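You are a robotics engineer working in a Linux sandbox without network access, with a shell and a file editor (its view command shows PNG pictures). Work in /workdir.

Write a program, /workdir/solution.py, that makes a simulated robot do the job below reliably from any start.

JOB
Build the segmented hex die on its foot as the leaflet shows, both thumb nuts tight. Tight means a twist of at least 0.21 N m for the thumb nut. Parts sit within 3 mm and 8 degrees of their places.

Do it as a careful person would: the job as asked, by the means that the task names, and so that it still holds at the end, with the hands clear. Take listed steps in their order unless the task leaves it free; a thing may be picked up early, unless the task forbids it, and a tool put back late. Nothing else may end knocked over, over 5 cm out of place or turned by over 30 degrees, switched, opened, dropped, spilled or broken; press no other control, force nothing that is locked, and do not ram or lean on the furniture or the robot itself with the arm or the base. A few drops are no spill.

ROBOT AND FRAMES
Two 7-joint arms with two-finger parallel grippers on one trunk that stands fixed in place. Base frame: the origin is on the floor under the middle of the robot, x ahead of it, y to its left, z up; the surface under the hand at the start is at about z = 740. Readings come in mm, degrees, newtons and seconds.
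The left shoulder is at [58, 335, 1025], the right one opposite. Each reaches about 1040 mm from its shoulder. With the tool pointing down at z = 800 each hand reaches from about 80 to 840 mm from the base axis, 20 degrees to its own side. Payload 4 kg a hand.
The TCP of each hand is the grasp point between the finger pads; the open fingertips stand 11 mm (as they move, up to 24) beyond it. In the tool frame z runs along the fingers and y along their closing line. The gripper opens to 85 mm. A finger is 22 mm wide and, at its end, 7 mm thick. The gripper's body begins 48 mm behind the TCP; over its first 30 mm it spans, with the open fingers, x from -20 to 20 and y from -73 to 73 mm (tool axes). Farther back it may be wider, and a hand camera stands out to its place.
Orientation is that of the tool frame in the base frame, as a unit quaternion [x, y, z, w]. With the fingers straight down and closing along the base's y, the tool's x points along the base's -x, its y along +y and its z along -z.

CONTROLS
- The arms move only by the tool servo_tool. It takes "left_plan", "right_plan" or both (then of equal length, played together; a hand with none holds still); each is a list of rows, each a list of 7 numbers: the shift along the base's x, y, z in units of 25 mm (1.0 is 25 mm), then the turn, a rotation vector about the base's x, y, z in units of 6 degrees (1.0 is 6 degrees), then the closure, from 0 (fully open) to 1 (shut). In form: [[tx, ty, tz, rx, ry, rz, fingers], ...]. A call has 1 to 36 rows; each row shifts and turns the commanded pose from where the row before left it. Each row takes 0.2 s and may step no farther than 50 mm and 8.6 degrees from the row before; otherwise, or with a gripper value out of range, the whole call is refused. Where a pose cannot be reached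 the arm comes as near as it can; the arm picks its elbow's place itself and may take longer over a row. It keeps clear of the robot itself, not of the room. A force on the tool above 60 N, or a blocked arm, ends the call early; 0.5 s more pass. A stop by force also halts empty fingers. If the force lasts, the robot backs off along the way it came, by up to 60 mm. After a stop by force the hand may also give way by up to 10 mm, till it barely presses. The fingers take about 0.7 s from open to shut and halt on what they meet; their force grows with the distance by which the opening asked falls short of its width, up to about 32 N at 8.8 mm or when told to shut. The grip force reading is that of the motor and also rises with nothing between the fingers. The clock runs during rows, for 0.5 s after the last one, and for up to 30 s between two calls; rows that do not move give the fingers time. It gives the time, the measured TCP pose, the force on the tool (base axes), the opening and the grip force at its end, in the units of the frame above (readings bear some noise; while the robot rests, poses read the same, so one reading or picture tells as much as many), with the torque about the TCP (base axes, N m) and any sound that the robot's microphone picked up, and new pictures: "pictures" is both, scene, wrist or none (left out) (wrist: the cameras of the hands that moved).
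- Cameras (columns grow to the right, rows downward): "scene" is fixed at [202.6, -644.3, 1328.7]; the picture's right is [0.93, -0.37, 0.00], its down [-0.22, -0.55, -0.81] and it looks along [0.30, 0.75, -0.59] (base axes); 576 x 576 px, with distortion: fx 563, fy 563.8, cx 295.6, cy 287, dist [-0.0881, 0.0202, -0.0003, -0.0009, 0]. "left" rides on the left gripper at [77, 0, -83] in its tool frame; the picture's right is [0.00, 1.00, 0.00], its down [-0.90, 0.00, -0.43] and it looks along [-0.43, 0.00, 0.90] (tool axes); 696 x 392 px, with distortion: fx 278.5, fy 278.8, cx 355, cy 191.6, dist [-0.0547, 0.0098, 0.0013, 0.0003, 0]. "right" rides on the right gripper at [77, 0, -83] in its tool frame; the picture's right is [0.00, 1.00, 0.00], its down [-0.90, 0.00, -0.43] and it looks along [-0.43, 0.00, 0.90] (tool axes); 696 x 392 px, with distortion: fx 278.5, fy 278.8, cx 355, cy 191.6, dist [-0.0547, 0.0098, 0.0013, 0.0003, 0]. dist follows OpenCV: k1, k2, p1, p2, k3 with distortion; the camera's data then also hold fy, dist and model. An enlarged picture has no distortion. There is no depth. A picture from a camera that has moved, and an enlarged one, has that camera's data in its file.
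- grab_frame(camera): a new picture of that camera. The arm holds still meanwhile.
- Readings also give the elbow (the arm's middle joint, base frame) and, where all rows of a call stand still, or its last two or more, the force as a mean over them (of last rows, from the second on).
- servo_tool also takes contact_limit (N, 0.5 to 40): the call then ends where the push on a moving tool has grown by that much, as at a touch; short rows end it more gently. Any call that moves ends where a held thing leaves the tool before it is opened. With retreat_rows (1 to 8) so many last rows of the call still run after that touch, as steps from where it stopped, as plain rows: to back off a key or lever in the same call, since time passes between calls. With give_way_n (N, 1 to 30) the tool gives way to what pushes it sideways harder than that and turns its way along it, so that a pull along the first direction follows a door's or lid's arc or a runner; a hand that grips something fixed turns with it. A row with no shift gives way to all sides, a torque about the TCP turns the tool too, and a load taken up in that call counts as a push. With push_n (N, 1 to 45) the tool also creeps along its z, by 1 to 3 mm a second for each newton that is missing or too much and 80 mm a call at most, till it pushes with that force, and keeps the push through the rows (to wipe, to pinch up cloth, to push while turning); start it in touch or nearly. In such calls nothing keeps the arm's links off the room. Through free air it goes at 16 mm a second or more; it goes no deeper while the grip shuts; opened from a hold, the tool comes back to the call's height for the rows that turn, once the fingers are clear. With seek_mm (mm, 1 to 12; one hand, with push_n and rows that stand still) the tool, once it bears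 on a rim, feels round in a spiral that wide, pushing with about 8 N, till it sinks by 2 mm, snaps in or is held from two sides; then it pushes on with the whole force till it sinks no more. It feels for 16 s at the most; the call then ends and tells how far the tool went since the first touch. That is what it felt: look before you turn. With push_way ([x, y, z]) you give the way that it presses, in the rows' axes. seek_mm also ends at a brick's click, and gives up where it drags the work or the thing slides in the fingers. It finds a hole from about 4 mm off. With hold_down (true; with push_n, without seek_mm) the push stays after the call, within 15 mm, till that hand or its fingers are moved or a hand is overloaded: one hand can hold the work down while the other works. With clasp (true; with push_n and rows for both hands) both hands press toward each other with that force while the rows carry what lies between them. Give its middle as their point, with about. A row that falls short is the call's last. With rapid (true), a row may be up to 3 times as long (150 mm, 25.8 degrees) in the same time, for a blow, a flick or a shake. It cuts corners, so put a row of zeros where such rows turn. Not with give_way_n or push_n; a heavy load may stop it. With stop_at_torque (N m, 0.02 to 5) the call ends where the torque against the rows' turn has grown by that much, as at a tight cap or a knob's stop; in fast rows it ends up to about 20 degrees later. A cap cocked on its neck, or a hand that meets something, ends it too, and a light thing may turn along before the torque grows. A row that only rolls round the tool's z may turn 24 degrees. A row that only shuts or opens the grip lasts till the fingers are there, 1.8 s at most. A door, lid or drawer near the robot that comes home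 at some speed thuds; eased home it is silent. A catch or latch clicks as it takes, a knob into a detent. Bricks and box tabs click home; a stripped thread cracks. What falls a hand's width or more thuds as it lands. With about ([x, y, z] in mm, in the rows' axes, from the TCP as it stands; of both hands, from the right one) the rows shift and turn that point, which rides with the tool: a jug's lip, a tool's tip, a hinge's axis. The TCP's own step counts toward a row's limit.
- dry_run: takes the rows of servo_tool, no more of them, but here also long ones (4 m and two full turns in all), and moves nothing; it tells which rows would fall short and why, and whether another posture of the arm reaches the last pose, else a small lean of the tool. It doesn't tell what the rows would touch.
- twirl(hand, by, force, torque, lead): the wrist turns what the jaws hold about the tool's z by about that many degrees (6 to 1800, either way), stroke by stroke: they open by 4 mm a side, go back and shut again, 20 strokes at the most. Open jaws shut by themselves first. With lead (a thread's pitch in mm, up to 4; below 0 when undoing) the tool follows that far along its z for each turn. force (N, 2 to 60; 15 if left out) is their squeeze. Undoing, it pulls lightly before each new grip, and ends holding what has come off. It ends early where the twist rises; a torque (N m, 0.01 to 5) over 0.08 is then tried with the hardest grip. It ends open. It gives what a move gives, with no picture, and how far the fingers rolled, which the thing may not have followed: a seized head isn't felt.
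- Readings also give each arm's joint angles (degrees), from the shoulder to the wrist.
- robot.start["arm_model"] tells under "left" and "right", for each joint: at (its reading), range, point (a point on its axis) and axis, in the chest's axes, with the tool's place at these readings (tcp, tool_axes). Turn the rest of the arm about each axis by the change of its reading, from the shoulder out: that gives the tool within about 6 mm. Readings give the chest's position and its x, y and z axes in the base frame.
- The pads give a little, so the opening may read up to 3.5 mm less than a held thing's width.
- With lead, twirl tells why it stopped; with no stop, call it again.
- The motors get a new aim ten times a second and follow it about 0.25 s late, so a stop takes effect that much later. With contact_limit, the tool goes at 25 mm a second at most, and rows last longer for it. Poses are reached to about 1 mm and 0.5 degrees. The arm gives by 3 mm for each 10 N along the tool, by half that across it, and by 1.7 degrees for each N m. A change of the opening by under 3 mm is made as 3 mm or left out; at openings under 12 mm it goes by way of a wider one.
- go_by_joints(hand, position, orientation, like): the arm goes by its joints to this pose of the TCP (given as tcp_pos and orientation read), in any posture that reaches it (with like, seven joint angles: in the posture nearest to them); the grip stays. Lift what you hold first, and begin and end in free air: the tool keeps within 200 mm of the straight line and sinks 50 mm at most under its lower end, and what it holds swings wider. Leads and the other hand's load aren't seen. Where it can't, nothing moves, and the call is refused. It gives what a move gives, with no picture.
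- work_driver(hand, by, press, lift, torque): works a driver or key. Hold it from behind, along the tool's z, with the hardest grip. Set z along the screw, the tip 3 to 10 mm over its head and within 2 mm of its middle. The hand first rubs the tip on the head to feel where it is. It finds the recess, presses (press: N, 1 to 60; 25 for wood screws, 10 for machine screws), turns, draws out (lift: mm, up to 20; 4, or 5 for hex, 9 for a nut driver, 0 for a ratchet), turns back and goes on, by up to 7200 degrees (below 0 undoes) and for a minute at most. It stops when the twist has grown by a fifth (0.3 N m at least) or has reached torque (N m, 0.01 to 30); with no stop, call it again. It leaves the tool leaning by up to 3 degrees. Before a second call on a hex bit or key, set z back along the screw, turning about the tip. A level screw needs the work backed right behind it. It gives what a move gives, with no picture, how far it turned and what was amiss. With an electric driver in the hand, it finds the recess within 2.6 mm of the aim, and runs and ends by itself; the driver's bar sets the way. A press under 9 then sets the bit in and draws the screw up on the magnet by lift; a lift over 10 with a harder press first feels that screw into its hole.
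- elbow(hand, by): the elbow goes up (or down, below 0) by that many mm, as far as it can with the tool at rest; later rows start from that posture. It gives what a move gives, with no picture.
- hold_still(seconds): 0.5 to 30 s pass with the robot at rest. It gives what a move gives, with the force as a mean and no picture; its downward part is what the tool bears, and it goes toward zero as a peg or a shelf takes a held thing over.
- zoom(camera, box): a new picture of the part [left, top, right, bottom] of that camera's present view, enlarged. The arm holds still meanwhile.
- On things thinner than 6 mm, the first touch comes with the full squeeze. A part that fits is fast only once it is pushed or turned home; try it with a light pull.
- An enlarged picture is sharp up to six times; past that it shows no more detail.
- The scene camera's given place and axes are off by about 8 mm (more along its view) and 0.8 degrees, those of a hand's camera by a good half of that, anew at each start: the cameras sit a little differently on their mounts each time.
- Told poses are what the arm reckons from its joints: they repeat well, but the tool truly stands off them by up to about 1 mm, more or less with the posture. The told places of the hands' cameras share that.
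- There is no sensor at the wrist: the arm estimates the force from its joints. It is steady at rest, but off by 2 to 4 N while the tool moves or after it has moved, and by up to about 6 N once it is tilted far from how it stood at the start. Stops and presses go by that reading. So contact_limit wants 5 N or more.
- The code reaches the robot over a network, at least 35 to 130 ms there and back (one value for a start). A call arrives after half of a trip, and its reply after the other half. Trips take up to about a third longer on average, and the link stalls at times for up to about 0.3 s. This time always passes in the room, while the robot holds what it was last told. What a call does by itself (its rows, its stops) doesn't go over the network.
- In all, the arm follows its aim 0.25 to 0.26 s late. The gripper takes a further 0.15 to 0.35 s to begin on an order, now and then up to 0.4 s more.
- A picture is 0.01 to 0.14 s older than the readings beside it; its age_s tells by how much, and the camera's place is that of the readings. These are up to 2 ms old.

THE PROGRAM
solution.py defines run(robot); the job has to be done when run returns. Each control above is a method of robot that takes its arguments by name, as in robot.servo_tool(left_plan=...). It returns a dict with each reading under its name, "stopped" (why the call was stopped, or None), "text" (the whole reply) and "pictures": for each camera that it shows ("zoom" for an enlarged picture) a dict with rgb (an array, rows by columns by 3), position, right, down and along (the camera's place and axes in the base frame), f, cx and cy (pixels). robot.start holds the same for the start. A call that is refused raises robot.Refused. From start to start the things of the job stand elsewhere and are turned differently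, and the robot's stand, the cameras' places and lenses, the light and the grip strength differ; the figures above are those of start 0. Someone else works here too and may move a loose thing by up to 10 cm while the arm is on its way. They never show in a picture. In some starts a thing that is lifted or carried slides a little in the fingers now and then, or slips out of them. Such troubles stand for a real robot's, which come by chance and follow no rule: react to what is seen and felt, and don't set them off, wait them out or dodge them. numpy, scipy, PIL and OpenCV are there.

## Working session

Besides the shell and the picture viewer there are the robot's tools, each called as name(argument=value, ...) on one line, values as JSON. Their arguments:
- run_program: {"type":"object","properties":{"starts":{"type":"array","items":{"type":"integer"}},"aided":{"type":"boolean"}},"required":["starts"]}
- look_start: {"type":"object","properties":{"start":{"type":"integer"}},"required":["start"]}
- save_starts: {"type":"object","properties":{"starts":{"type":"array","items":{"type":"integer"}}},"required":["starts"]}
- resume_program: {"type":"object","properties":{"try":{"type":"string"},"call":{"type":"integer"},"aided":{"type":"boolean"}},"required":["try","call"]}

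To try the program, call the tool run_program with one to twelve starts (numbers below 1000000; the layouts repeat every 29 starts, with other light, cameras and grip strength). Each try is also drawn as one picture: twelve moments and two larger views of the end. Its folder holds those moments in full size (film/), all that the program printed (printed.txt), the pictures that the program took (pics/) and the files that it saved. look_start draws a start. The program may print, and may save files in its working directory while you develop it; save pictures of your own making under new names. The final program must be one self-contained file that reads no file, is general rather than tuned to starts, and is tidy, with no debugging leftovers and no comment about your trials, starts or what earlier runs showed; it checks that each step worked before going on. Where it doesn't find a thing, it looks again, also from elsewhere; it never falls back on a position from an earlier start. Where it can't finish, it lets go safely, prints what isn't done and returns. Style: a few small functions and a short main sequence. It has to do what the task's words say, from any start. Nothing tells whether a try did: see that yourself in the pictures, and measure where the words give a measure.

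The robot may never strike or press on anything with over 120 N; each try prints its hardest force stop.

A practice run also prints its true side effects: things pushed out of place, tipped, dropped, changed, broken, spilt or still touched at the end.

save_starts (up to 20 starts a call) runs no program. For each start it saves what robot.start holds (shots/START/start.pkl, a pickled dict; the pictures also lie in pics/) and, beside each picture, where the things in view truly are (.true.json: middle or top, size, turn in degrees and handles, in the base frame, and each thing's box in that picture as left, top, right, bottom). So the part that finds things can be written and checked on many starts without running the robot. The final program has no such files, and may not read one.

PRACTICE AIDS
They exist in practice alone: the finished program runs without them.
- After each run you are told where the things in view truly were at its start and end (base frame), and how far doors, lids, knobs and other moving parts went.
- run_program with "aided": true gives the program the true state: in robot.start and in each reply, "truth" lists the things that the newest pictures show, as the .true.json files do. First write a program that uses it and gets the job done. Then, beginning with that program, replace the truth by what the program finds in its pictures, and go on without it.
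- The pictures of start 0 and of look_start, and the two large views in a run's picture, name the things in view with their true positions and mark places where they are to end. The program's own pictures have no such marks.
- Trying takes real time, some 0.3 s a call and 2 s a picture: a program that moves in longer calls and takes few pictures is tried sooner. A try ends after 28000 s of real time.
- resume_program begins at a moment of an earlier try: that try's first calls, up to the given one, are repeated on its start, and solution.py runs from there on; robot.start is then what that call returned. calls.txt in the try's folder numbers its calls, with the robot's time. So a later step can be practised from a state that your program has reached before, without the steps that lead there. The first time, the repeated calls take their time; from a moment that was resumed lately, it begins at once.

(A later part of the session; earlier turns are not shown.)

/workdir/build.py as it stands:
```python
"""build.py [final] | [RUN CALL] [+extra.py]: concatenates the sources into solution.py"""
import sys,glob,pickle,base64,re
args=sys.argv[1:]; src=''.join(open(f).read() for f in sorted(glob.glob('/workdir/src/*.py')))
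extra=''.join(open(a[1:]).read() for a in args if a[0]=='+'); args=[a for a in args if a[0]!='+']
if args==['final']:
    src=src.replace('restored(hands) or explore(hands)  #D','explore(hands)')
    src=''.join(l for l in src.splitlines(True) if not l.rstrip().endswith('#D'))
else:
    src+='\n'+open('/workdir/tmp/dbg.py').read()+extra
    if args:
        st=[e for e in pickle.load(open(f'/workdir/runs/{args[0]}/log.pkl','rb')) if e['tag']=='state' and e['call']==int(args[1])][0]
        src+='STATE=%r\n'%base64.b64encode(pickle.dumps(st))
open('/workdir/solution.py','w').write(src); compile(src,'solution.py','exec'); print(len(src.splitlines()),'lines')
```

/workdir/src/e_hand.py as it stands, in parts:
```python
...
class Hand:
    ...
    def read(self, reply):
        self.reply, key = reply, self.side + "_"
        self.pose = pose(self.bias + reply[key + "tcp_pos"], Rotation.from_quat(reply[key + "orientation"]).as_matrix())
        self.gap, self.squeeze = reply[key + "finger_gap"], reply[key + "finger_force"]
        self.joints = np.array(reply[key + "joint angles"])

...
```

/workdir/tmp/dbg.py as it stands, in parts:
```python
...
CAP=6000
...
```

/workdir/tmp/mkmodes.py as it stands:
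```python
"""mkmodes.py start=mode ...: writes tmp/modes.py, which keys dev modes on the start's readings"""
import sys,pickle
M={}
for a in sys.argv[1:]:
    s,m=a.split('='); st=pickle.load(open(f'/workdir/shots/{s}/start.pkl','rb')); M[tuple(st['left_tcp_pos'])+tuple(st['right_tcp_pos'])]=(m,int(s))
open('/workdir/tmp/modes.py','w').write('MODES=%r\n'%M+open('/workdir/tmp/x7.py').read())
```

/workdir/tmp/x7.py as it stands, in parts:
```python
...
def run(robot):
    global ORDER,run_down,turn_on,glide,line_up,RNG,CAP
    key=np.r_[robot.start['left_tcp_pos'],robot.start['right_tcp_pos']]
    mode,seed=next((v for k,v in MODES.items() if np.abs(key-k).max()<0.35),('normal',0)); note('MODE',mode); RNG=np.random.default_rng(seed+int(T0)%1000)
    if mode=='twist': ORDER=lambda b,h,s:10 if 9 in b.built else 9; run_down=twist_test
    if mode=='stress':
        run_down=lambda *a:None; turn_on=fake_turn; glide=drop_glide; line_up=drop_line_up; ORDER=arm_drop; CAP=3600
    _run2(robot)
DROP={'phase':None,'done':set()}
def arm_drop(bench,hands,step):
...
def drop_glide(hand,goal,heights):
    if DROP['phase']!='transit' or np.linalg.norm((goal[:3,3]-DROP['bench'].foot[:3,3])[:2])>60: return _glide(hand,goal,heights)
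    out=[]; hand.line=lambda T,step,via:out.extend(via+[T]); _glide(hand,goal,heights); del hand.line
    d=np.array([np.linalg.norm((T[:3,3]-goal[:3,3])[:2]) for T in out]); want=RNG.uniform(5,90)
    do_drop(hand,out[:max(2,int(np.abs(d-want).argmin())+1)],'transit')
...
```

```bash
cd /workdir && python - <<'EOF'
s=open('tmp/x7.py').read()
s=s.replace("    _run2(robot)\n","""    if mode in('plate','nut'):
        run_down=lambda *a:None; turn_on=fake_turn; glide=drop_glide; line_up=drop_line_up; CAP=3300
        def ORDER(b,h,s):
            step=9 if mode=='plate' or 9 not in b.built else 10 if 10 not in b.built else 11
            if step in b.built: raise Done
            DROP['bench']=b; DROP['n']=DROP.get('n',0)+len(DROP['done']); DROP['done']=set(); DROP['step']=step
            DROP['phase']=None if DROP['n']>=6 or mode=='nut' and step==9 else RNG.choice(['transit','transit','transit','over']) if mode=='nut' else 'transit'
            DROP['want']=RNG.uniform(25,75); return step
    _run2(robot)
""").replace("want=RNG.uniform(5,90)","want=DROP.get('want') or RNG.uniform(5,90)")
open('tmp/x7.py','w').write(s)
EOF
python tmp/mkmodes.py 0=plate 1=plate 5=plate 12=nut 17=nut && python build.py +tmp/modes.py
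```

```text
1895 lines
```

run_program(starts=[0,1,5,12,17,31,35,36,38,39,40,42], aided=true)

```text
start 0: the program ran to its end; ended at 907 s after 321 calls; force stops 0; side effects: none; picture: runs/021_start0/film.png
truly, at the start (base frame, mm): carbide segment middle [522.0, -196.0, 770.0], turned 18.0 degrees; carbide segment middle [586.0, -105.0, 770.0], turned -34.0 degrees; carbide segment middle [574.0, -26.0, 770.0], turned -117.0 degrees; carbide segment middle [439.0, 34.0, 770.0], turned -95.0 degrees; carbide segment middle [398.0, -241.0, 758.0], turned -60.0 degrees; carbide segment middle [572.0, -258.0, 747.0], turned 2.0 degrees; stress ring middle [506.0, 358.0, 763.0], turned 152.0 degrees; hexagon setting bar middle [573.0, 158.0, 782.0], turned -147.0 degrees; face washer middle [407.0, 349.0, 756.0], turned 4.0 degrees; clamp plate middle [593.0, 260.0, 764.0], turned -90.0 degrees; thumb nut middle [431.0, -51.0, 760.0], turned 53.0 degrees; thumb nut middle [624.0, 30.0, 760.0], turned 46.0 degrees; die foot middle [505.0, 60.0, 794.0], turned -90.0 degrees; hex die board middle [505.0, 60.0, 750.0], turned -90.0 degrees; hex die leaflet middle [793.0, 10.0, 873.0], turned -86.0 degrees
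truly, at the end (base frame, mm): carbide segment middle [522.0, -196.0, 770.0], turned 18.0 degrees; carbide segment middle [586.0, -105.0, 770.0], turned -34.0 degrees; carbide segment middle [574.0, -26.0, 770.0], turned -117.0 degrees; carbide segment middle [439.0, 34.0, 770.0], turned -95.0 degrees; carbide segment middle [398.0, -241.0, 758.0], turned -60.0 degrees; carbide segment middle [572.0, -258.0, 747.0], turned 2.0 degrees; stress ring middle [506.0, 359.0, 763.0], turned 152.0 degrees; hexagon setting bar middle [598.0, 167.0, 782.0], turned -153.0 degrees; face washer middle [407.0, 349.0, 756.0], turned 4.0 degrees; clamp plate middle [505.0, 59.0, 818.0], turned 90.0 degrees; thumb nut middle [431.0, -51.0, 760.0], turned 53.0 degrees; thumb nut middle [624.0, 30.0, 760.0], turned 46.0 degrees; die foot middle [505.0, 60.0, 794.0], turned -90.0 degrees; hex die board middle [505.0, 60.0, 750.0], turned -90.0 degrees; hex die leaflet middle [793.0, 10.0, 873.0], turned -86.0 degrees; cloth middle [626.0, -620.0, 761.0], its own corners [[536.0, -705.0, 750.0], [536.0, -599.0, 747.0], [704.0, -615.0, 741.0], [638.0, -723.0, 746.0]], 23% lying open
Trying again: forced drop of clamp plate.
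Trying again: the clamp plate had to be pushed.
Trying again: the clamp plate had to be pushed.
Trying again: forced drop of clamp plate.
Trying again: forced drop of clamp plate.
Trying again: forced drop of clamp plate.
Trying again: forced drop of clamp plate.
Trying again: forced drop of clamp plate.
end real 2943 cpu 803 calls 321 mem 312

start 1: the program ran to its end; ended at 1024 s after 314 calls; force stops 0; side effects: none; picture: runs/021_start1/film.png
truly, at the start (base frame, mm): carbide segment middle [250.0, -302.0, 747.0], turned -72.0 degrees; carbide segment middle [335.0, 102.0, 770.0], turned 162.0 degrees; carbide segment middle [296.0, -17.0, 770.0], turned 83.0 degrees; carbide segment middle [566.0, -41.0, 747.0], turned -54.0 degrees; carbide segment middle [283.0, -210.0, 770.0], turned -90.0 degrees; carbide segment middle [513.0, -247.0, 770.0], turned 48.0 degrees; stress ring middle [409.0, 238.0, 765.0], turned -176.0 degrees; hexagon setting bar middle [319.0, 47.0, 782.0], turned 69.0 degrees; face washer middle [301.0, -107.0, 756.0], turned 97.0 degrees; clamp plate middle [493.0, 160.0, 764.0], turned -90.0 degrees; thumb nut middle [265.0, 96.0, 750.0], turned 62.0 degrees; thumb nut middle [513.0, 5.0, 760.0], turned 151.0 degrees; die foot middle [405.0, -40.0, 794.0], turned -90.0 degrees; hex die board middle [405.0, -40.0, 750.0], turned -90.0 degrees; hex die leaflet middle [684.0, -71.0, 873.0], turned -86.0 degrees
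truly, at the end (base frame, mm): carbide segment middle [250.0, -302.0, 747.0], turned -72.0 degrees; carbide segment middle [335.0, 102.0, 770.0], turned 162.0 degrees; carbide segment middle [296.0, -17.0, 770.0], turned 83.0 degrees; carbide segment middle [566.0, -41.0, 747.0], turned -54.0 degrees; carbide segment middle [283.0, -210.0, 770.0], turned -90.0 degrees; carbide segment middle [513.0, -247.0, 770.0], turned 48.0 degrees; stress ring middle [409.0, 238.0, 765.0], turned -176.0 degrees; hexagon setting bar middle [319.0, 47.0, 782.0], turned 69.0 degrees; face washer middle [301.0, -107.0, 756.0], turned 96.0 degrees; clamp plate middle [399.0, -90.0, 780.0], turned -95.0 degrees; thumb nut middle [265.0, 97.0, 750.0], turned 61.0 degrees; thumb nut middle [568.0, -1.0, 748.0], turned -2.0 degrees; die foot middle [405.0, -40.0, 794.0], turned -90.0 degrees; hex die board middle [405.0, -40.0, 750.0], turned -90.0 degrees; hex die leaflet middle [684.0, -71.0, 873.0], turned -87.0 degrees
Trying again: forced drop of clamp plate.
Trying again: the clamp plate had to be pushed.
Trying again: the clamp plate had to be pushed.
Trying again: the clamp plate had to be pushed.
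Trying again: the clamp plate had to be pushed.
Trying again: the clamp plate had to be pushed.
Trying again: forced drop of clamp plate.
Trying again: the clamp plate had to be pushed.
Trying again: forced drop of clamp plate.
Trying again: forced drop of clamp plate.
end real 3403 cpu 971 calls 314 mem 311

start 5: the program ran to its end; ended at 981 s after 319 calls; force stops 0; side effects: none; picture: runs/021_start5/film.png
truly, at the start (base frame, mm): carbide segment middle [466.0, -75.0, 770.0], turned 142.0 degrees; carbide segment middle [584.0, -365.0, 770.0], turned -23.0 degrees; carbide segment middle [646.0, -293.0, 770.0], turned 152.0 degrees; carbide segment middle [464.0, -221.0, 770.0], turned -49.0 degrees; carbide segment middle [616.0, -406.0, 747.0], turned -5.0 degrees; carbide segment middle [563.0, -211.0, 770.0], turned 72.0 degrees; stress ring middle [411.0, 110.0, 761.0], turned -130.0 degrees; hexagon setting bar middle [389.0, -257.0, 750.0], turned -93.0 degrees; face washer middle [496.0, 186.0, 756.0], turned -3.0 degrees; clamp plate middle [643.0, 110.0, 764.0], turned -90.0 degrees; thumb nut middle [694.0, -256.0, 752.0], turned 94.0 degrees; thumb nut middle [661.0, -46.0, 760.0], turned -57.0 degrees; die foot middle [555.0, -90.0, 794.0], turned -90.0 degrees; hex die board middle [555.0, -90.0, 750.0], turned -90.0 degrees
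truly, at the end (base frame, mm): carbide segment middle [466.0, -75.0, 770.0], turned 142.0 degrees; carbide segment middle [584.0, -365.0, 770.0], turned -23.0 degrees; carbide segment middle [646.0, -293.0, 770.0], turned 152.0 degrees; carbide segment middle [464.0, -221.0, 770.0], turned -49.0 degrees; carbide segment middle [616.0, -406.0, 747.0], turned -5.0 degrees; carbide segment middle [557.0, -231.0, 759.0], turned -158.0 degrees; stress ring middle [410.0, 110.0, 761.0], turned -130.0 degrees; hexagon setting bar middle [389.0, -257.0, 750.0], turned -93.0 degrees; face washer middle [496.0, 186.0, 756.0], turned -3.0 degrees; clamp plate middle [556.0, -91.0, 818.0], turned -90.0 degrees; thumb nut middle [694.0, -256.0, 752.0], turned 94.0 degrees; thumb nut middle [675.0, -40.0, 760.0], turned -70.0 degrees; die foot middle [555.0, -90.0, 794.0], turned -90.0 degrees; hex die board middle [555.0, -90.0, 750.0], turned -90.0 degrees; hex die leaflet middle [854.0, -96.0, 873.0], turned -98.0 degrees
Trying again: forced drop of clamp plate.
Trying again: the clamp plate had to be pushed.
Trying again: the clamp plate had to be pushed.
Trying again: the clamp plate had to be pushed.
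Trying again: forced drop of clamp plate.
Trying again: forced drop of clamp plate.
Trying again: forced drop of clamp plate.
Trying again: forced drop of clamp plate.
Trying again: forced drop of clamp plate.
end real 3058 cpu 881 calls 319 mem 316

start 12: the program ran to its end; ended at 453 s after 199 calls; force stops 0; side effects: none; picture: runs/021_start12/film.png
truly, at the start (base frame, mm): carbide segment middle [596.0, -91.0, 758.0], turned -145.0 degrees; carbide segment middle [541.0, 20.0, 770.0], turned 113.0 degrees; carbide segment middle [301.0, -197.0, 747.0], turned 91.0 degrees; carbide segment middle [295.0, -6.0, 748.0], turned -82.0 degrees; carbide segment middle [515.0, -297.0, 770.0], turned -147.0 degrees; carbide segment middle [394.0, -291.0, 770.0], turned 124.0 degrees; stress ring middle [404.0, 141.0, 765.0], turned 33.0 degrees; hexagon setting bar middle [483.0, -368.0, 750.0], turned 83.0 degrees; face washer middle [374.0, -108.0, 756.0], turned -94.0 degrees; clamp plate middle [543.0, 160.0, 764.0], turned -90.0 degrees; thumb nut middle [311.0, 199.0, 751.0], turned -64.0 degrees; thumb nut middle [535.0, -36.0, 760.0], turned 46.0 degrees; hex die leaflet middle [742.0, 54.0, 873.0], turned -85.0 degrees; die foot middle [455.0, -40.0, 794.0], turned -90.0 degrees; hex die board middle [455.0, -40.0, 750.0], turned -90.0 degrees
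truly, at the end (base frame, mm): carbide segment middle [596.0, -91.0, 758.0], turned -145.0 degrees; carbide segment middle [541.0, 20.0, 770.0], turned 113.0 degrees; carbide segment middle [301.0, -197.0, 747.0], turned 91.0 degrees; carbide segment middle [295.0, -6.0, 748.0], turned -82.0 degrees; carbide segment middle [515.0, -297.0, 770.0], turned -147.0 degrees; carbide segment middle [394.0, -291.0, 770.0], turned 124.0 degrees; stress ring middle [404.0, 141.0, 765.0], turned 33.0 degrees; hexagon setting bar middle [483.0, -368.0, 750.0], turned 83.0 degrees; face washer middle [374.0, -108.0, 756.0], turned -94.0 degrees; clamp plate middle [455.0, -40.0, 818.0], turned -90.0 degrees; thumb nut middle [455.0, -90.0, 838.0], turned 11.0 degrees; thumb nut middle [455.0, 10.0, 838.0], turned 51.0 degrees; die foot middle [455.0, -40.0, 794.0], turned -90.0 degrees; hex die board middle [455.0, -40.0, 750.0], turned -90.0 degrees; hex die leaflet middle [742.0, 54.0, 873.0], turned -85.0 degrees; cloth middle [576.0, -720.0, 761.0], its own corners [[486.0, -805.0, 750.0], [486.0, -699.0, 747.0], [654.0, -715.0, 741.0], [588.0, -823.0, 746.0]], 23% lying open
Trying again: forced drop of thumb nut.
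Trying again: forced drop of thumb nut.
Trying again: (faked nut).
Trying again: forced drop of thumb nut.
Trying again: (faked nut).
end real 1061 cpu 96 calls 199 mem 315

start 17: the program ran to its end; ended at 932 s after 423 calls; force stops 0; side effects: none; picture: runs/021_start17/film.png
truly, at the start (base frame, mm): carbide segment middle [536.0, -368.0, 770.0], turned -81.0 degrees; carbide segment middle [602.0, -109.0, 770.0], turned -56.0 degrees; carbide segment middle [516.0, -310.0, 770.0], turned -83.0 degrees; carbide segment middle [536.0, 12.0, 770.0], turned 84.0 degrees; carbide segment middle [354.0, -327.0, 747.0], turned 142.0 degrees; carbide segment middle [597.0, -400.0, 770.0], turned 151.0 degrees; stress ring middle [514.0, 109.0, 765.0], turned -21.0 degrees; hexagon setting bar middle [587.0, -241.0, 782.0], turned 59.0 degrees; face washer middle [372.0, -92.0, 755.0], turned 35.0 degrees; clamp plate middle [593.0, 60.0, 764.0], turned -90.0 degrees; thumb nut middle [360.0, -25.0, 751.0], turned -132.0 degrees; thumb nut middle [395.0, -160.0, 760.0], turned -171.0 degrees; die foot middle [505.0, -140.0, 794.0], turned -90.0 degrees; hex die board middle [505.0, -140.0, 750.0], turned -90.0 degrees
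truly, at the end (base frame, mm): carbide segment middle [536.0, -368.0, 770.0], turned -81.0 degrees; carbide segment middle [602.0, -109.0, 770.0], turned -56.0 degrees; carbide segment middle [516.0, -310.0, 770.0], turned -83.0 degrees; carbide segment middle [536.0, 12.0, 770.0], turned 84.0 degrees; carbide segment middle [354.0, -327.0, 747.0], turned 142.0 degrees; carbide segment middle [597.0, -400.0, 770.0], turned 151.0 degrees; stress ring middle [514.0, 109.0, 765.0], turned -21.0 degrees; hexagon setting bar middle [587.0, -241.0, 782.0], turned 59.0 degrees; face washer middle [372.0, -92.0, 755.0], turned 35.0 degrees; clamp plate middle [505.0, -140.0, 818.0], turned -90.0 degrees; thumb nut middle [505.0, -90.0, 838.0], turned -178.0 degrees; thumb nut middle [505.0, -190.0, 838.0], turned -18.0 degrees; die foot middle [505.0, -140.0, 794.0], turned -90.0 degrees; hex die board middle [505.0, -140.0, 750.0], turned -90.0 degrees; hex die leaflet middle [795.0, -38.0, 873.0], turned -95.0 degrees
Trying again: forced drop of thumb nut.
Trying again: forced drop of thumb nut.
Trying again: forced drop of thumb nut.
Trying again: forced drop of thumb nut.
Trying again: forced drop of thumb nut.
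Trying again: forced drop of thumb nut.
Trying again: (faked nut).
Trying again: the thumb nut had to be pushed.
Trying again: (faked nut).
end real 2108 cpu 185 calls 423 mem 317

start 31: the program ran to its end; ended at 1198 s after 567 calls; force stops 0; side effects: none; picture: runs/021_start31/film.png
truly, at the start (base frame, mm): carbide segment middle [599.0, -119.0, 770.0], turned 62.0 degrees; carbide segment middle [436.0, -48.0, 770.0], turned 92.0 degrees; carbide segment middle [478.0, -156.0, 770.0], turned 84.0 degrees; carbide segment middle [396.0, -184.0, 770.0], turned -146.0 degrees; carbide segment middle [619.0, -190.0, 770.0], turned -126.0 degrees; carbide segment middle [626.0, 60.0, 770.0], turned 167.0 degrees; stress ring middle [388.0, 122.0, 765.0], turned -46.0 degrees; hexagon setting bar middle [436.0, 20.0, 782.0], turned -107.0 degrees; face washer middle [390.0, 279.0, 756.0], turned 142.0 degrees; clamp plate middle [593.0, 210.0, 764.0], turned -90.0 degrees; thumb nut middle [489.0, 173.0, 760.0], turned 50.0 degrees; thumb nut middle [364.0, 194.0, 752.0], turned -21.0 degrees; die foot middle [505.0, 10.0, 794.0], turned -90.0 degrees; hex die board middle [505.0, 10.0, 750.0], turned -90.0 degrees; hex die leaflet middle [766.0, 22.0, 873.0], turned -92.0 degrees
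truly, at the end (base frame, mm): carbide segment middle [505.0, 27.0, 786.0], turned 90.0 degrees; carbide segment middle [490.0, 19.0, 786.0], turned 149.0 degrees; carbide segment middle [520.0, 1.0, 786.0], turned -32.0 degrees; carbide segment middle [489.0, 2.0, 786.0], turned -150.0 degrees; carbide segment middle [504.0, -8.0, 786.0], turned -92.0 degrees; carbide segment middle [520.0, 19.0, 786.0], turned 31.0 degrees; stress ring middle [505.0, 10.0, 789.0], turned -42.0 degrees; hexagon setting bar middle [504.0, 10.0, 806.0], turned -90.0 degrees; face washer middle [505.0, 10.0, 808.0], turned 127.0 degrees; clamp plate middle [505.0, 10.0, 818.0], turned -90.0 degrees; thumb nut middle [505.0, 60.0, 830.0], turned 13.0 degrees; thumb nut middle [505.0, -40.0, 830.0], turned 26.0 degrees; cloth middle [626.0, -670.0, 761.0], its own corners [[536.0, -755.0, 750.0], [536.0, -649.0, 747.0], [704.0, -665.0, 741.0], [638.0, -773.0, 746.0]], 23% lying open
The die is built and both thumb nuts are tight.
end real 3473 cpu 89 calls 567 mem 314

start 35: the program ran to its end; ended at 1432 s after 648 calls; force stops 0; side effects: none; picture: runs/021_start35/film.png
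truly, at the start (base frame, mm): carbide segment middle [424.0, -213.0, 770.0], turned 95.0 degrees; carbide segment middle [562.0, -172.0, 770.0], turned -162.0 degrees; carbide segment middle [343.0, 49.0, 770.0], turned 82.0 degrees; carbide segment middle [352.0, 143.0, 770.0], turned 92.0 degrees; carbide segment middle [549.0, 46.0, 770.0], turned -113.0 degrees; carbide segment middle [457.0, -59.0, 770.0], turned -97.0 degrees; stress ring middle [380.0, 195.0, 765.0], turned -90.0 degrees; hexagon setting bar middle [353.0, -164.0, 782.0], turned -110.0 degrees; face washer middle [351.0, 357.0, 754.0], turned -124.0 degrees; clamp plate middle [543.0, 260.0, 764.0], turned -90.0 degrees; thumb nut middle [381.0, -3.0, 760.0], turned -15.0 degrees; thumb nut middle [415.0, 360.0, 750.0], turned 10.0 degrees; die foot middle [455.0, 60.0, 794.0], turned -90.0 degrees; hex die board middle [455.0, 60.0, 750.0], turned -90.0 degrees; hex die leaflet middle [742.0, 161.0, 873.0], turned -88.0 degrees
truly, at the end (base frame, mm): carbide segment middle [455.0, 78.0, 786.0], turned 89.0 degrees; carbide segment middle [455.0, 43.0, 786.0], turned -90.0 degrees; carbide segment middle [470.0, 51.0, 786.0], turned -31.0 degrees; carbide segment middle [470.0, 68.0, 786.0], turned 28.0 degrees; carbide segment middle [441.0, 51.0, 786.0], turned -151.0 degrees; carbide segment middle [440.0, 69.0, 786.0], turned 150.0 degrees; stress ring middle [455.0, 60.0, 789.0], turned -93.0 degrees; hexagon setting bar middle [455.0, 60.0, 806.0], turned -91.0 degrees; face washer middle [456.0, 61.0, 808.0], turned -150.0 degrees; clamp plate middle [456.0, 60.0, 818.0], turned -91.0 degrees; thumb nut middle [456.0, 110.0, 830.0], turned -20.0 degrees; thumb nut middle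 [455.0, 10.0, 830.0], turned -65.0 degrees; cloth middle [576.0, -620.0, 761.0], its own corners [[486.0, -705.0, 750.0], [486.0, -599.0, 747.0], [654.0, -614.0, 741.0], [588.0, -723.0, 746.0]], 23% lying open
Trying again: the segment has left the fingers.
Trying again: the thumb nut has left the fingers.
The die is built and both thumb nuts are tight.
end real 3979 cpu 117 calls 648 mem 312

start 36: the program ran to its end; ended at 1203 s after 570 calls; force stops 0; side effects: none; picture: runs/021_start36/film.png
truly, at the start (base frame, mm): carbide segment middle [597.0, -45.0, 758.0], turned -164.0 degrees; carbide segment middle [327.0, -210.0, 770.0], turned -179.0 degrees; carbide segment middle [463.0, -149.0, 770.0], turned -1.0 degrees; carbide segment middle [595.0, -173.0, 758.0], turned 13.0 degrees; carbide segment middle [316.0, 53.0, 758.0], turned 160.0 degrees; carbide segment middle [353.0, 22.0, 770.0], turned -72.0 degrees; stress ring middle [329.0, 123.0, 765.0], turned 178.0 degrees; hexagon setting bar middle [349.0, -72.0, 782.0], turned -132.0 degrees; face washer middle [468.0, 118.0, 756.0], turned -16.0 degrees; clamp plate middle [543.0, 160.0, 764.0], turned -90.0 degrees; thumb nut middle [467.0, 226.0, 760.0], turned 72.0 degrees; thumb nut middle [399.0, 275.0, 754.0], turned 0.0 degrees; die foot middle [455.0, -40.0, 794.0], turned -90.0 degrees; hex die board middle [455.0, -40.0, 750.0], turned -90.0 degrees; hex die leaflet middle [750.0, -72.0, 873.0], turned -94.0 degrees
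truly, at the end (base frame, mm): carbide segment middle [440.0, -31.0, 786.0], turned 150.0 degrees; carbide segment middle [455.0, -23.0, 786.0], turned 89.0 degrees; carbide segment middle [455.0, -57.0, 786.0], turned -90.0 degrees; carbide segment middle [440.0, -48.0, 786.0], turned -151.0 degrees; carbide segment middle [470.0, -48.0, 786.0], turned -31.0 degrees; carbide segment middle [470.0, -31.0, 786.0], turned 29.0 degrees; stress ring middle [455.0, -40.0, 789.0], turned -169.0 degrees; hexagon setting bar middle [455.0, -40.0, 806.0], turned -151.0 degrees; face washer middle [455.0, -40.0, 808.0], turned -38.0 degrees; clamp plate middle [455.0, -40.0, 818.0], turned -90.0 degrees; thumb nut middle [456.0, 10.0, 830.0], turned 27.0 degrees; thumb nut middle [454.0, -90.0, 830.0], turned 25.0 degrees; cloth middle [576.0, -720.0, 761.0], its own corners [[486.0, -805.0, 750.0], [486.0, -699.0, 747.0], [654.0, -715.0, 741.0], [588.0, -823.0, 746.0]], 23% lying open
Trying again: the washer has left the fingers.
The die is built and both thumb nuts are tight.
end real 3445 cpu 91 calls 570 mem 313

start 38: the program ran to its end; ended at 1397 s after 643 calls; force stops 0; side effects: none; picture: runs/021_start38/film.png
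truly, at the start (base frame, mm): carbide segment middle [520.0, -6.0, 770.0], turned -62.0 degrees; carbide segment middle [464.0, -311.0, 770.0], turned -177.0 degrees; carbide segment middle [276.0, -112.0, 770.0], turned 137.0 degrees; carbide segment middle [377.0, -290.0, 770.0], turned -165.0 degrees; carbide segment middle [244.0, -319.0, 747.0], turned 105.0 degrees; carbide segment middle [444.0, -212.0, 770.0], turned 58.0 degrees; stress ring middle [300.0, 45.0, 765.0], turned -160.0 degrees; hexagon setting bar middle [318.0, -360.0, 750.0], turned -38.0 degrees; face washer middle [397.0, 216.0, 756.0], turned 114.0 degrees; clamp plate middle [493.0, 160.0, 764.0], turned -90.0 degrees; thumb nut middle [300.0, -70.0, 760.0], turned 171.0 degrees; thumb nut middle [265.0, 245.0, 752.0], turned 167.0 degrees; die foot middle [405.0, -40.0, 794.0], turned -90.0 degrees; hex die leaflet middle [671.0, -37.0, 873.0], turned -86.0 degrees; hex die board middle [405.0, -40.0, 750.0], turned -90.0 degrees
truly, at the end (base frame, mm): carbide segment middle [420.0, -31.0, 786.0], turned 29.0 degrees; carbide segment middle [390.0, -31.0, 786.0], turned 150.0 degrees; carbide segment middle [405.0, -22.0, 786.0], turned 89.0 degrees; carbide segment middle [420.0, -48.0, 786.0], turned -31.0 degrees; stress ring middle [405.0, -39.0, 789.0], turned -145.0 degrees; hexagon setting bar middle [405.0, -39.0, 806.0], turned 29.0 degrees; face washer middle [406.0, -40.0, 808.0], turned 107.0 degrees; clamp plate middle [406.0, -40.0, 818.0], turned -91.0 degrees; thumb nut middle [406.0, 10.0, 830.0], turned 168.0 degrees; thumb nut middle [405.0, -90.0, 830.0], turned 91.0 degrees; cloth middle [526.0, -720.0, 761.0], its own corners [[436.0, -805.0, 750.0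], [436.0, -699.0, 747.0], [604.0, -715.0, 741.0], [538.0, -823.0, 746.0]], 23% lying open
Trying again: the thumb nut is no longer where it was.
The die is built and both thumb nuts are tight.
end real 3845 cpu 101 calls 643 mem 312

start 39: the program ran to its end; ended at 1363 s after 611 calls; force stops 0; side effects: none; picture: runs/021_start39/film.png
truly, at the start (base frame, mm): carbide segment middle [331.0, -238.0, 770.0], turned -95.0 degrees; carbide segment middle [528.0, -320.0, 770.0], turned -42.0 degrees; carbide segment middle [295.0, -151.0, 747.0], turned -92.0 degrees; carbide segment middle [504.0, -242.0, 770.0], turned 38.0 degrees; carbide segment middle [507.0, -367.0, 770.0], turned 130.0 degrees; carbide segment middle [557.0, -283.0, 770.0], turned 113.0 degrees; stress ring middle [350.0, -63.0, 765.0], turned -24.0 degrees; hexagon setting bar middle [328.0, -326.0, 782.0], turned 164.0 degrees; face washer middle [339.0, 46.0, 756.0], turned -54.0 degrees; clamp plate middle [543.0, 110.0, 764.0], turned -90.0 degrees; thumb nut middle [359.0, 169.0, 760.0], turned 35.0 degrees; thumb nut middle [568.0, -29.0, 760.0], turned -45.0 degrees; die foot middle [455.0, -90.0, 794.0], turned -90.0 degrees; hex die board middle [455.0, -90.0, 750.0], turned -90.0 degrees; hex die leaflet middle [725.0, -15.0, 873.0], turned -86.0 degrees
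truly, at the end (base frame, mm): carbide segment middle [470.0, -99.0, 786.0], turned -31.0 degrees; carbide segment middle [454.0, -107.0, 786.0], turned -91.0 degrees; carbide segment middle [440.0, -98.0, 786.0], turned -153.0 degrees; carbide segment middle [471.0, -81.0, 786.0], turned 28.0 degrees; carbide segment middle [456.0, -72.0, 786.0], turned 87.0 degrees; carbide segment middle [441.0, -80.0, 786.0], turned 148.0 degrees; stress ring middle [455.0, -89.0, 789.0], turned -51.0 degrees; hexagon setting bar middle [456.0, -90.0, 806.0], turned -151.0 degrees; face washer middle [455.0, -90.0, 808.0], turned -86.0 degrees; clamp plate middle [455.0, -89.0, 818.0], turned -90.0 degrees; thumb nut middle [455.0, -140.0, 830.0], turned 13.0 degrees; thumb nut middle [456.0, -40.0, 830.0], turned -84.0 degrees; cloth middle [576.0, -770.0, 761.0], its own corners [[486.0, -855.0, 750.0], [486.0, -749.0, 747.0], [654.0, -764.0, 741.0], [588.0, -873.0, 746.0]], 23% lying open
Trying again: the clamp plate has left the fingers.
The die is built and both thumb nuts are tight.
end real 3914 cpu 93 calls 610 mem 313

start 40: the program ran to its end; ended at 1274 s after 579 calls; force stops 0; side effects: none; picture: runs/021_start40/film.png
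truly, at the start (base frame, mm): carbide segment middle [596.0, -63.0, 770.0], turned 128.0 degrees; carbide segment middle [571.0, -217.0, 770.0], turned -15.0 degrees; carbide segment middle [611.0, -130.0, 770.0], turned -96.0 degrees; carbide segment middle [652.0, 165.0, 770.0], turned 98.0 degrees; carbide segment middle [684.0, 67.0, 770.0], turned -17.0 degrees; carbide segment middle [434.0, 2.0, 770.0], turned -158.0 degrees; stress ring middle [435.0, 128.0, 765.0], turned 171.0 degrees; hexagon setting bar middle [669.0, -82.0, 782.0], turned 97.0 degrees; face washer middle [554.0, 199.0, 756.0], turned -38.0 degrees; clamp plate middle [643.0, 260.0, 764.0], turned -90.0 degrees; thumb nut middle [534.0, -56.0, 760.0], turned 178.0 degrees; thumb nut middle [629.0, 121.0, 760.0], turned 77.0 degrees; die foot middle [555.0, 60.0, 794.0], turned -90.0 degrees; hex die board middle [555.0, 60.0, 750.0], turned -90.0 degrees; hex die leaflet middle [838.0, 186.0, 873.0], turned -97.0 degrees
truly, at the end (base frame, mm): carbide segment middle [570.0, 51.0, 786.0], turned -30.0 degrees; carbide segment middle [540.0, 51.0, 786.0], turned -150.0 degrees; carbide segment middle [554.0, 77.0, 786.0], turned 90.0 degrees; carbide segment middle [540.0, 68.0, 786.0], turned 150.0 degrees; carbide segment middle [570.0, 68.0, 786.0], turned 29.0 degrees; stress ring middle [555.0, 60.0, 789.0], turned -175.0 degrees; hexagon setting bar middle [555.0, 60.0, 806.0], turned 89.0 degrees; face washer middle [555.0, 60.0, 808.0], turned -53.0 degrees; clamp plate middle [554.0, 60.0, 818.0], turned -90.0 degrees; thumb nut middle [555.0, 110.0, 830.0], turned 171.0 degrees; thumb nut middle [555.0, 10.0, 830.0], turned 41.0 degrees; cloth middle [676.0, -620.0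, 761.0], its own corners [[586.0, -705.0, 750.0], [586.0, -599.0, 747.0], [754.0, -615.0, 741.0], [688.0, -723.0, 746.0]], 23% lying open
Trying again: the segment has left the fingers.
Trying again: the segment has left the fingers.
The die is built and both thumb nuts are tight.
end real 3783 cpu 110 calls 579 mem 314

start 42: the program ran to its end; ended at 1535 s after 700 calls; force stops 0; side effects: none; picture: runs/021_start42/film.png
truly, at the start (base frame, mm): carbide segment middle [574.0, -81.0, 770.0], turned 174.0 degrees; carbide segment middle [556.0, -257.0, 770.0], turned 32.0 degrees; carbide segment middle [402.0, -189.0, 770.0], turned -179.0 degrees; carbide segment middle [358.0, -341.0, 758.0], turned -30.0 degrees; carbide segment middle [490.0, -270.0, 770.0], turned -59.0 degrees; carbide segment middle [538.0, -105.0, 770.0], turned -156.0 degrees; stress ring middle [380.0, 95.0, 765.0], turned -90.0 degrees; hexagon setting bar middle [409.0, -279.0, 782.0], turned -60.0 degrees; face washer middle [452.0, 133.0, 756.0], turned 96.0 degrees; clamp plate middle [543.0, 160.0, 764.0], turned -90.0 degrees; thumb nut middle [565.0, -209.0, 760.0], turned -38.0 degrees; thumb nut middle [333.0, -20.0, 760.0], turned -138.0 degrees; die foot middle [455.0, -40.0, 794.0], turned -90.0 degrees; hex die board middle [455.0, -40.0, 750.0], turned -90.0 degrees; hex die leaflet middle [749.0, 59.0, 873.0], turned -87.0 degrees
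truly, at the end (base frame, mm): carbide segment middle [470.0, -31.0, 786.0], turned 30.0 degrees; carbide segment middle [470.0, -48.0, 786.0], turned -31.0 degrees; carbide segment middle [440.0, -30.0, 786.0], turned 149.0 degrees; carbide segment middle [455.0, -23.0, 786.0], turned 90.0 degrees; carbide segment middle [454.0, -57.0, 786.0], turned -91.0 degrees; carbide segment middle [440.0, -48.0, 786.0], turned -153.0 degrees; stress ring middle [455.0, -40.0, 789.0], turned -89.0 degrees; hexagon setting bar middle [455.0, -40.0, 806.0], turned -31.0 degrees; face washer middle [455.0, -40.0, 808.0], turned 81.0 degrees; clamp plate middle [455.0, -40.0, 818.0], turned -90.0 degrees; thumb nut middle [454.0, -90.0, 830.0], turned -38.0 degrees; thumb nut middle [455.0, 10.0, 830.0], turned -152.0 degrees; cloth middle [576.0, -720.0, 761.0], its own corners [[486.0, -805.0, 750.0], [486.0, -699.0, 747.0], [654.0, -714.0, 741.0], [588.0, -823.0, 746.0]], 23% lying open
Trying again: the segment has left the fingers.
Trying again: the segment has left the fingers.
Trying again: the segment has left the fingers.
Trying again: the segment had to be pushed.
Trying again: the segment has left the fingers.
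The die is built and both thumb nuts are tight.
end real 4321 cpu 158 calls 700 mem 312
```

```bash
cd /workdir; for s in 35 36 39 40 42; do echo "== $s"; grep -B1 -A0 "left the tool" runs/021_start$s/trace.txt | cut -c1-190; done; for s in 0 1 5; do echo "== $s"; grep -e shoved -e FORCED -e "close clamp" -e gone -e survey runs/021_start$s/notes.txt | cut -c1-170; done
```

```text
== 35
126 servo_tool l rows1 d[0. 0. 0.] c1.00 {} -> [548.7, 45.3, 802.1] F[0.5, -1.2, 1.8] gap13.6 j[ 20  51 -19  78  18  54 -20] 
127 servo_tool l rows6 d[ 0.  0. 45.] c1.00 {} -> [549.0, 45.6, 846.1] F[0.0, -0.3, 0.4] gap0.0 j[ 20  47 -20  76  16  60 -19] stopped in row 6 (left hand): the held thing left the tool; the
--
500 servo_tool l rows6 d[ 0.  0. 45.] c1.00 {} -> [414.9, 368.8, 817.9] F[1.2, -0.2, -2.2] gap28.1 j[-39  36 -23 116 -10  39 -61] 
502 servo_tool l rows19 d[  39.59 -359.33   56.39] c1.00 {} -> [459.2, 270.9, 817.2] F[0.8, 0.2, -0.9] gap0.0 j[-19  38 -26 107   3  43 -61] stopped in row 7 (left hand): the held thing left
== 36
286 servo_tool l rows6 d[-0.  0. 45.] c1.00 {} -> [467.7, 118.4, 819.6] F[-0.2, 0.4, -1.3] gap47.3 j[ 12  39 -24 101  21  44  44] 
288 servo_tool l rows9 d[ -12.75 -157.61   45.91] c1.00 {} -> [467.8, 118.5, 819.9] F[-0.2, 0.3, -1.3] gap9.2 j[ 12  39 -24 101  21  45  44] stopped in row 1 (left hand): the held thing left
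== 39
328 servo_tool l rows1 d[0. 0. 0.] c1.00 {} -> [543.3, 110.3, 783.9] F[0.4, 0.5, 1.0] gap44.0 j[ 13  49 -20  87  20  48  50] 
329 servo_tool l rows6 d[ 0.  0. 45.] c1.00 {} -> [542.9, 110.3, 823.4] F[-1.0, 0.0, -1.1] gap33.5 j[ 12  45 -21  86  19  52  51] stopped in row 6 (left hand): the held thing left the tool; 
== 40
122 servo_tool l rows1 d[0. 0. 0.] c1.00 {} -> [652.1, 165.1, 801.5] F[-0.2, -0.2, 0.8] gap13.5 j[  6  56 -20  65  19  62 145] 
123 servo_tool l rows6 d[ 0.  0. 45.] c1.00 {} -> [652.1, 164.7, 831.3] F[-0.4, 0.2, 1.3] gap0.0 j[  6  54 -20  64  18  65 145] stopped in row 4 (left hand): the held thing left the tool; th
--
229 servo_tool r rows6 d[-0.  0. 45.] c1.00 {} -> [571.4, -217.5, 846.9] F[0.5, 0.1, 0.3] gap13.5 j[  0  43 -22  86  18  55  49] 
231 servo_tool r rows23 d[-34.37 267.44  13.71] c1.00 {} -> [581.7, -114.6, 846.8] F[0.3, -0.3, 0.7] gap0.0 j[19 45 -7 77  6 58 -6] stopped in row 10 (right hand): the held thing left the to
== 42
101 servo_tool r rows6 d[ 0.  0. 45.] c1.00 {} -> [538.0, -105.2, 846.1] F[0.9, 0.3, -2.7] gap13.4 j[  13   43  -21   85   17   55 -104] 
103 servo_tool r rows32 d[-65.88  75.27  13.97] c1.00 {} -> [513.0, -75.4, 845.6] F[0.8, 1.2, 0.5] gap0.0 j[  7  47 -40  87  33  58 -46] stopped in row 13 (right hand): the held thing left t
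--
178 servo_tool r rows1 d[0. 0. 0.] c1.00 {} -> [555.7, -255.9, 800.5] F[1.0, -1.2, -0.2] gap13.4 j[ -5  45 -22  93  22  46  95] 
179 servo_tool r rows6 d[ 0.  0. 45.] c1.00 {} -> [555.9, -257.0, 833.2] F[0.6, -1.4, -0.3] gap0.0 j[ -6  42 -24  92  21  51  96] stopped in row 5 (right hand): the held thing left the tool;
--
196 servo_tool r rows1 d[0. 0. 0.] c1.00 {} -> [556.9, -258.2, 801.4] F[1.5, -1.2, -0.1] gap13.4 j[ -5  44 -21  93  20  46 -80] 
197 servo_tool r rows6 d[ 0.  0. 45.] c1.00 {} -> [557.2, -258.6, 833.5] F[0.4, -0.3, 0.4] gap0.0 j[ -5  42 -22  92  18  50 -79] stopped in row 5 (right hand): the held thing left the tool; 
--
313 servo_tool r rows6 d[ 0. -0. 45.] c1.00 {} -> [563.2, 19.5, 846.2] F[0.4, 1.7, -2.6] gap13.4 j[ 27  53 -17  63  15  66 -16] 
315 servo_tool r rows16 d[-126.18  -68.68   13.7 ] c1.00 {} -> [516.8, -7.2, 845.6] F[0.7, 0.2, -0.7] gap0.0 j[ 30  45  -9  78   8  57 -48] stopped in row 8 (right hand): the held thing left
== 0
[64] survey ((ate 0.64 [593 260 766]) (ing 0.68 [506 359 763]) (her 0.73 [407 349 756]) (nut 0.74 [431 -51 760]) (nut 0.69 [624  30 760]) (ent 0.72 [ 573 -258  747]) (bar
[69] close clamp plate 0.68 [592.41 260.3  764.57] [ 0.  0. -1.] (left 0.27 () False)
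[79] FORCED DROP clamp plate transit [19.9  28.11 94.72]
[93] close clamp plate 0.71 [559.24 133.27 768.63] [-0.   0.6 -0.8] None
[98] shoved clamp plate [559.24 133.27 768.63] [ 0.77 -0.64  0.  ] [ 22.66 -18.93  -4.27]
[116] close clamp plate 0.61 [565.05 135.05 756.48] [ 0. -0. -1.] None
[122] shoved clamp plate [565.05 135.05 756.48] [ 0.77 -0.64  0.  ] [ 22.49 -18.85   0.7 ]
[140] close clamp plate 0.71 [587.33 116.15 756.48] [ 0.  0. -1.] (left 12.23 ([-0. -0. -1.] [-0. -0. -1.]) False)
[158] close clamp plate 0.74 [468.77 240.6  756.48] [ 0.  0. -1.] (left 0.54 () False)
[168] FORCED DROP clamp plate transit [ 0.6  76.01 95.02]
[186] close clamp plate 0.71 [522.55 173.18 756.48] [ 0.  0. -1.] (left 16.83 ([ 0.  0. -1.] [ 0.  0. -1.]) False)
[205] close clamp plate 0.71 [469.56 240.74 756.48] [ 0. -0. -1.] (left 0.51 () False)
[215] FORCED DROP clamp plate transit [ 3.1  36.51 94.72]
[230] close clamp plate 0.76 [502.53 108.09 780.48] [ 0. -0. -1.] (left 0.26 () False)
[240] FORCED DROP clamp plate transit [ 1.2  14.81 94.22]
[254] close clamp plate 0.72 [503.4  105.49 780.48] [ 0. -0. -1.] (left 0.31 () False)
[264] FORCED DROP clamp plate transit [ 1.6  14.61 94.92]
[278] close clamp plate 0.74 [504.93 114.01 780.48] [ 0. -0. -1.] (left 0.28 () False)
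[288] FORCED DROP clamp plate transit [ 2.5  20.01 94.22]
[302] close clamp plate 0.74 [501.3  114.35 780.48] [-0.  0. -1.] (left 0.29 () False)
== 1
[64] survey ((ate 0.57 [492 160 766]) (ing 0.63 [408 237 765]) (her 0.71 [ 300 -107  756]) (nut 0.67 [264  96 752]) (nut 0.65 [511   5 762]) (bar 0.61 [318  47 784]) (ent
[69] close clamp plate 0.64 [491.88 159.84 764.63] [ 0.  0. -1.] (left 0.32 () False)
[79] FORCED DROP clamp plate transit [19.38 24.28 95.22]
[93] close clamp plate 0.70 [437.11   9.35 780.48] [-0. -0. -1.] None
[98] shoved clamp plate [437.11   9.35 780.48] [ 0.5  -0.87  0.  ] [ 17.85 -24.33  -1.1 ]
[112] close clamp plate 0.75 [452.21   1.7  771.99] [ 0.   0.8 -0.6] None
[117] shoved clamp plate [452.21   1.7  771.99] [ 0.77 -0.64  0.  ] [ 22.58 -19.49 -11.41]
[135] close clamp plate 0.66 [468.51   1.94 759.28] [ 0.    0.12 -0.99] None
[140] shoved clamp plate [468.51   1.94 759.28] [ 0.5  -0.87  0.  ] [ 14.79 -25.19  -2.85]
[158] close clamp plate 0.63 [474.79  -6.4  756.48] [-0.  0. -1.] None
[163] shoved clamp plate [474.79  -6.4  756.48] [ 0.17 -0.98  0.  ] [  5.42 -28.96   0.8 ]
[181] close clamp plate 0.66 [480.35 -35.43 756.48] [-0. -0. -1.] None
[186] shoved clamp plate [480.35 -35.43 756.48] [ 0.77 -0.64  0.  ] [ 22.26 -19.76   0.7 ]
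[204] close clamp plate 0.66 [501.29 -54.62 756.48] [-0. -0. -1.] (left 0.31 () False)
[214] FORCED DROP clamp plate transit [30.88 -6.42 95.22]
[228] close clamp plate 0.72 [470.94 -49.77 759.53] [ 0.01  0.11 -0.99] None
[233] shoved clamp plate [470.94 -49.77 759.53] [0.94 0.34 0.  ] [ 28.79   9.3  -12.12]
[251] close clamp plate 0.69 [494.29  43.76 756.48] [-0.  0. -1.] (left 0.34 () False)
[261] FORCED DROP clamp plate transit [25.48 19.78 94.42]
[275] close clamp plate 0.65 [490.67  -6.18 756.48] [ 0.  0. -1.] (left 11.75 ([-0. -0. -1.] [ 0.  0. -1.]) False)
[293] close clamp plate 0.69 [ 386.12 -220.59  756.48] [ 0. -0. -1.] (right 1.11 () False)
[303] FORCED DROP clamp plate transit [  5.61 -28.3   94.62]
== 5
[60] survey ((ate 0.62 [642 110 765]) (ing 0.57 [410 110 759]) (her 0.67 [495 185 756]) (bar 0.73 [ 389 -257  750]) (ent 0.69 [ 615 -407  747]) (nut 0.63 [661 -46 760]) (
[65] close clamp plate 0.57 [642.11 109.91 764.46] [ 0.  0. -1.] (left 0.30 () False)
[75] FORCED DROP clamp plate transit [31.14 49.05 95.12]
[89] close clamp plate 0.71 [606.84 -24.58 770.03] [-0.    0.68 -0.73] None
[94] shoved clamp plate [606.84 -24.58 770.03] [0.77 0.64 0.  ] [21.92 19.15 -4.07]
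[112] close clamp plate 0.61 [617.29 -21.13 759.3 ] [-0.   -0.14 -0.99] None
[117] shoved clamp plate [617.29 -21.13 759.3 ] [0.5  0.87 0.  ] [14.56 25.56 -4.78]
[135] close clamp plate 0.59 [620.16 -18.72 756.28] [-0.  0. -1.] None
[140] shoved clamp plate [620.16 -18.72 756.28] [0.5  0.87 0.  ] [14.67 22.8   0.9 ]
[158] close clamp plate 0.60 [630.81  -1.13 756.28] [ 0.  0. -1.] (right 13.45 ([-0. -0. -1.] [ 0.  0. -1.]) False)
[177] close clamp plate 0.74 [ 482.63 -351.04  756.28] [ 0. -0. -1.] (right 0.58 () False)
[187] FORCED DROP clamp plate transit [  1.68 -16.15  93.92]
[201] close clamp plate 0.74 [ 552.04 -144.65  786.7 ] [-0.1   0.02 -0.99] (right 0.28 () False)
[211] FORCED DROP clamp plate transit [ -0.32 -22.55  98.72]
[226] close clamp plate 0.66 [ 554.88 -143.5   786.95] [-0.11 -0.   -0.99] (right 0.26 () False)
[236] FORCED DROP clamp plate transit [  0.68 -27.15  99.22]
[250] close clamp plate 0.72 [ 555.33 -136.29  780.28] [-0.  0. -1.] (right 0.27 () False)
[260] FORCED DROP clamp plate transit [  2.08 -20.45  93.82]
[275] close clamp plate 0.77 [ 551.11 -141.68  780.28] [-0.  0. -1.] (right 0.28 () False)
[285] FORCED DROP clamp plate transit [ -0.02 -22.65  94.12]
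[300] close clamp plate 0.76 [ 552.33 -135.82  780.28] [-0.  0. -1.] (right 0.27 () False)
```

save_starts(starts=[29,30,32,33,34,37,41])

```text
shots/29: start.pkl, pics/000_scene.true.json, pics/000_right.true.json, pics/000_left.true.json
shots/30: start.pkl, pics/000_scene.true.json, pics/000_right.true.json, pics/000_left.true.json
shots/32: start.pkl, pics/000_scene.true.json, pics/000_right.true.json, pics/000_left.true.json
shots/33: start.pkl, pics/000_scene.true.json, pics/000_right.true.json, pics/000_left.true.json
shots/34: start.pkl, pics/000_scene.true.json, pics/000_right.true.json, pics/000_left.true.json
shots/37: start.pkl, pics/000_scene.true.json, pics/000_right.true.json, pics/000_left.true.json
shots/41: start.pkl, pics/000_scene.true.json, pics/000_right.true.json, pics/000_left.true.json
```

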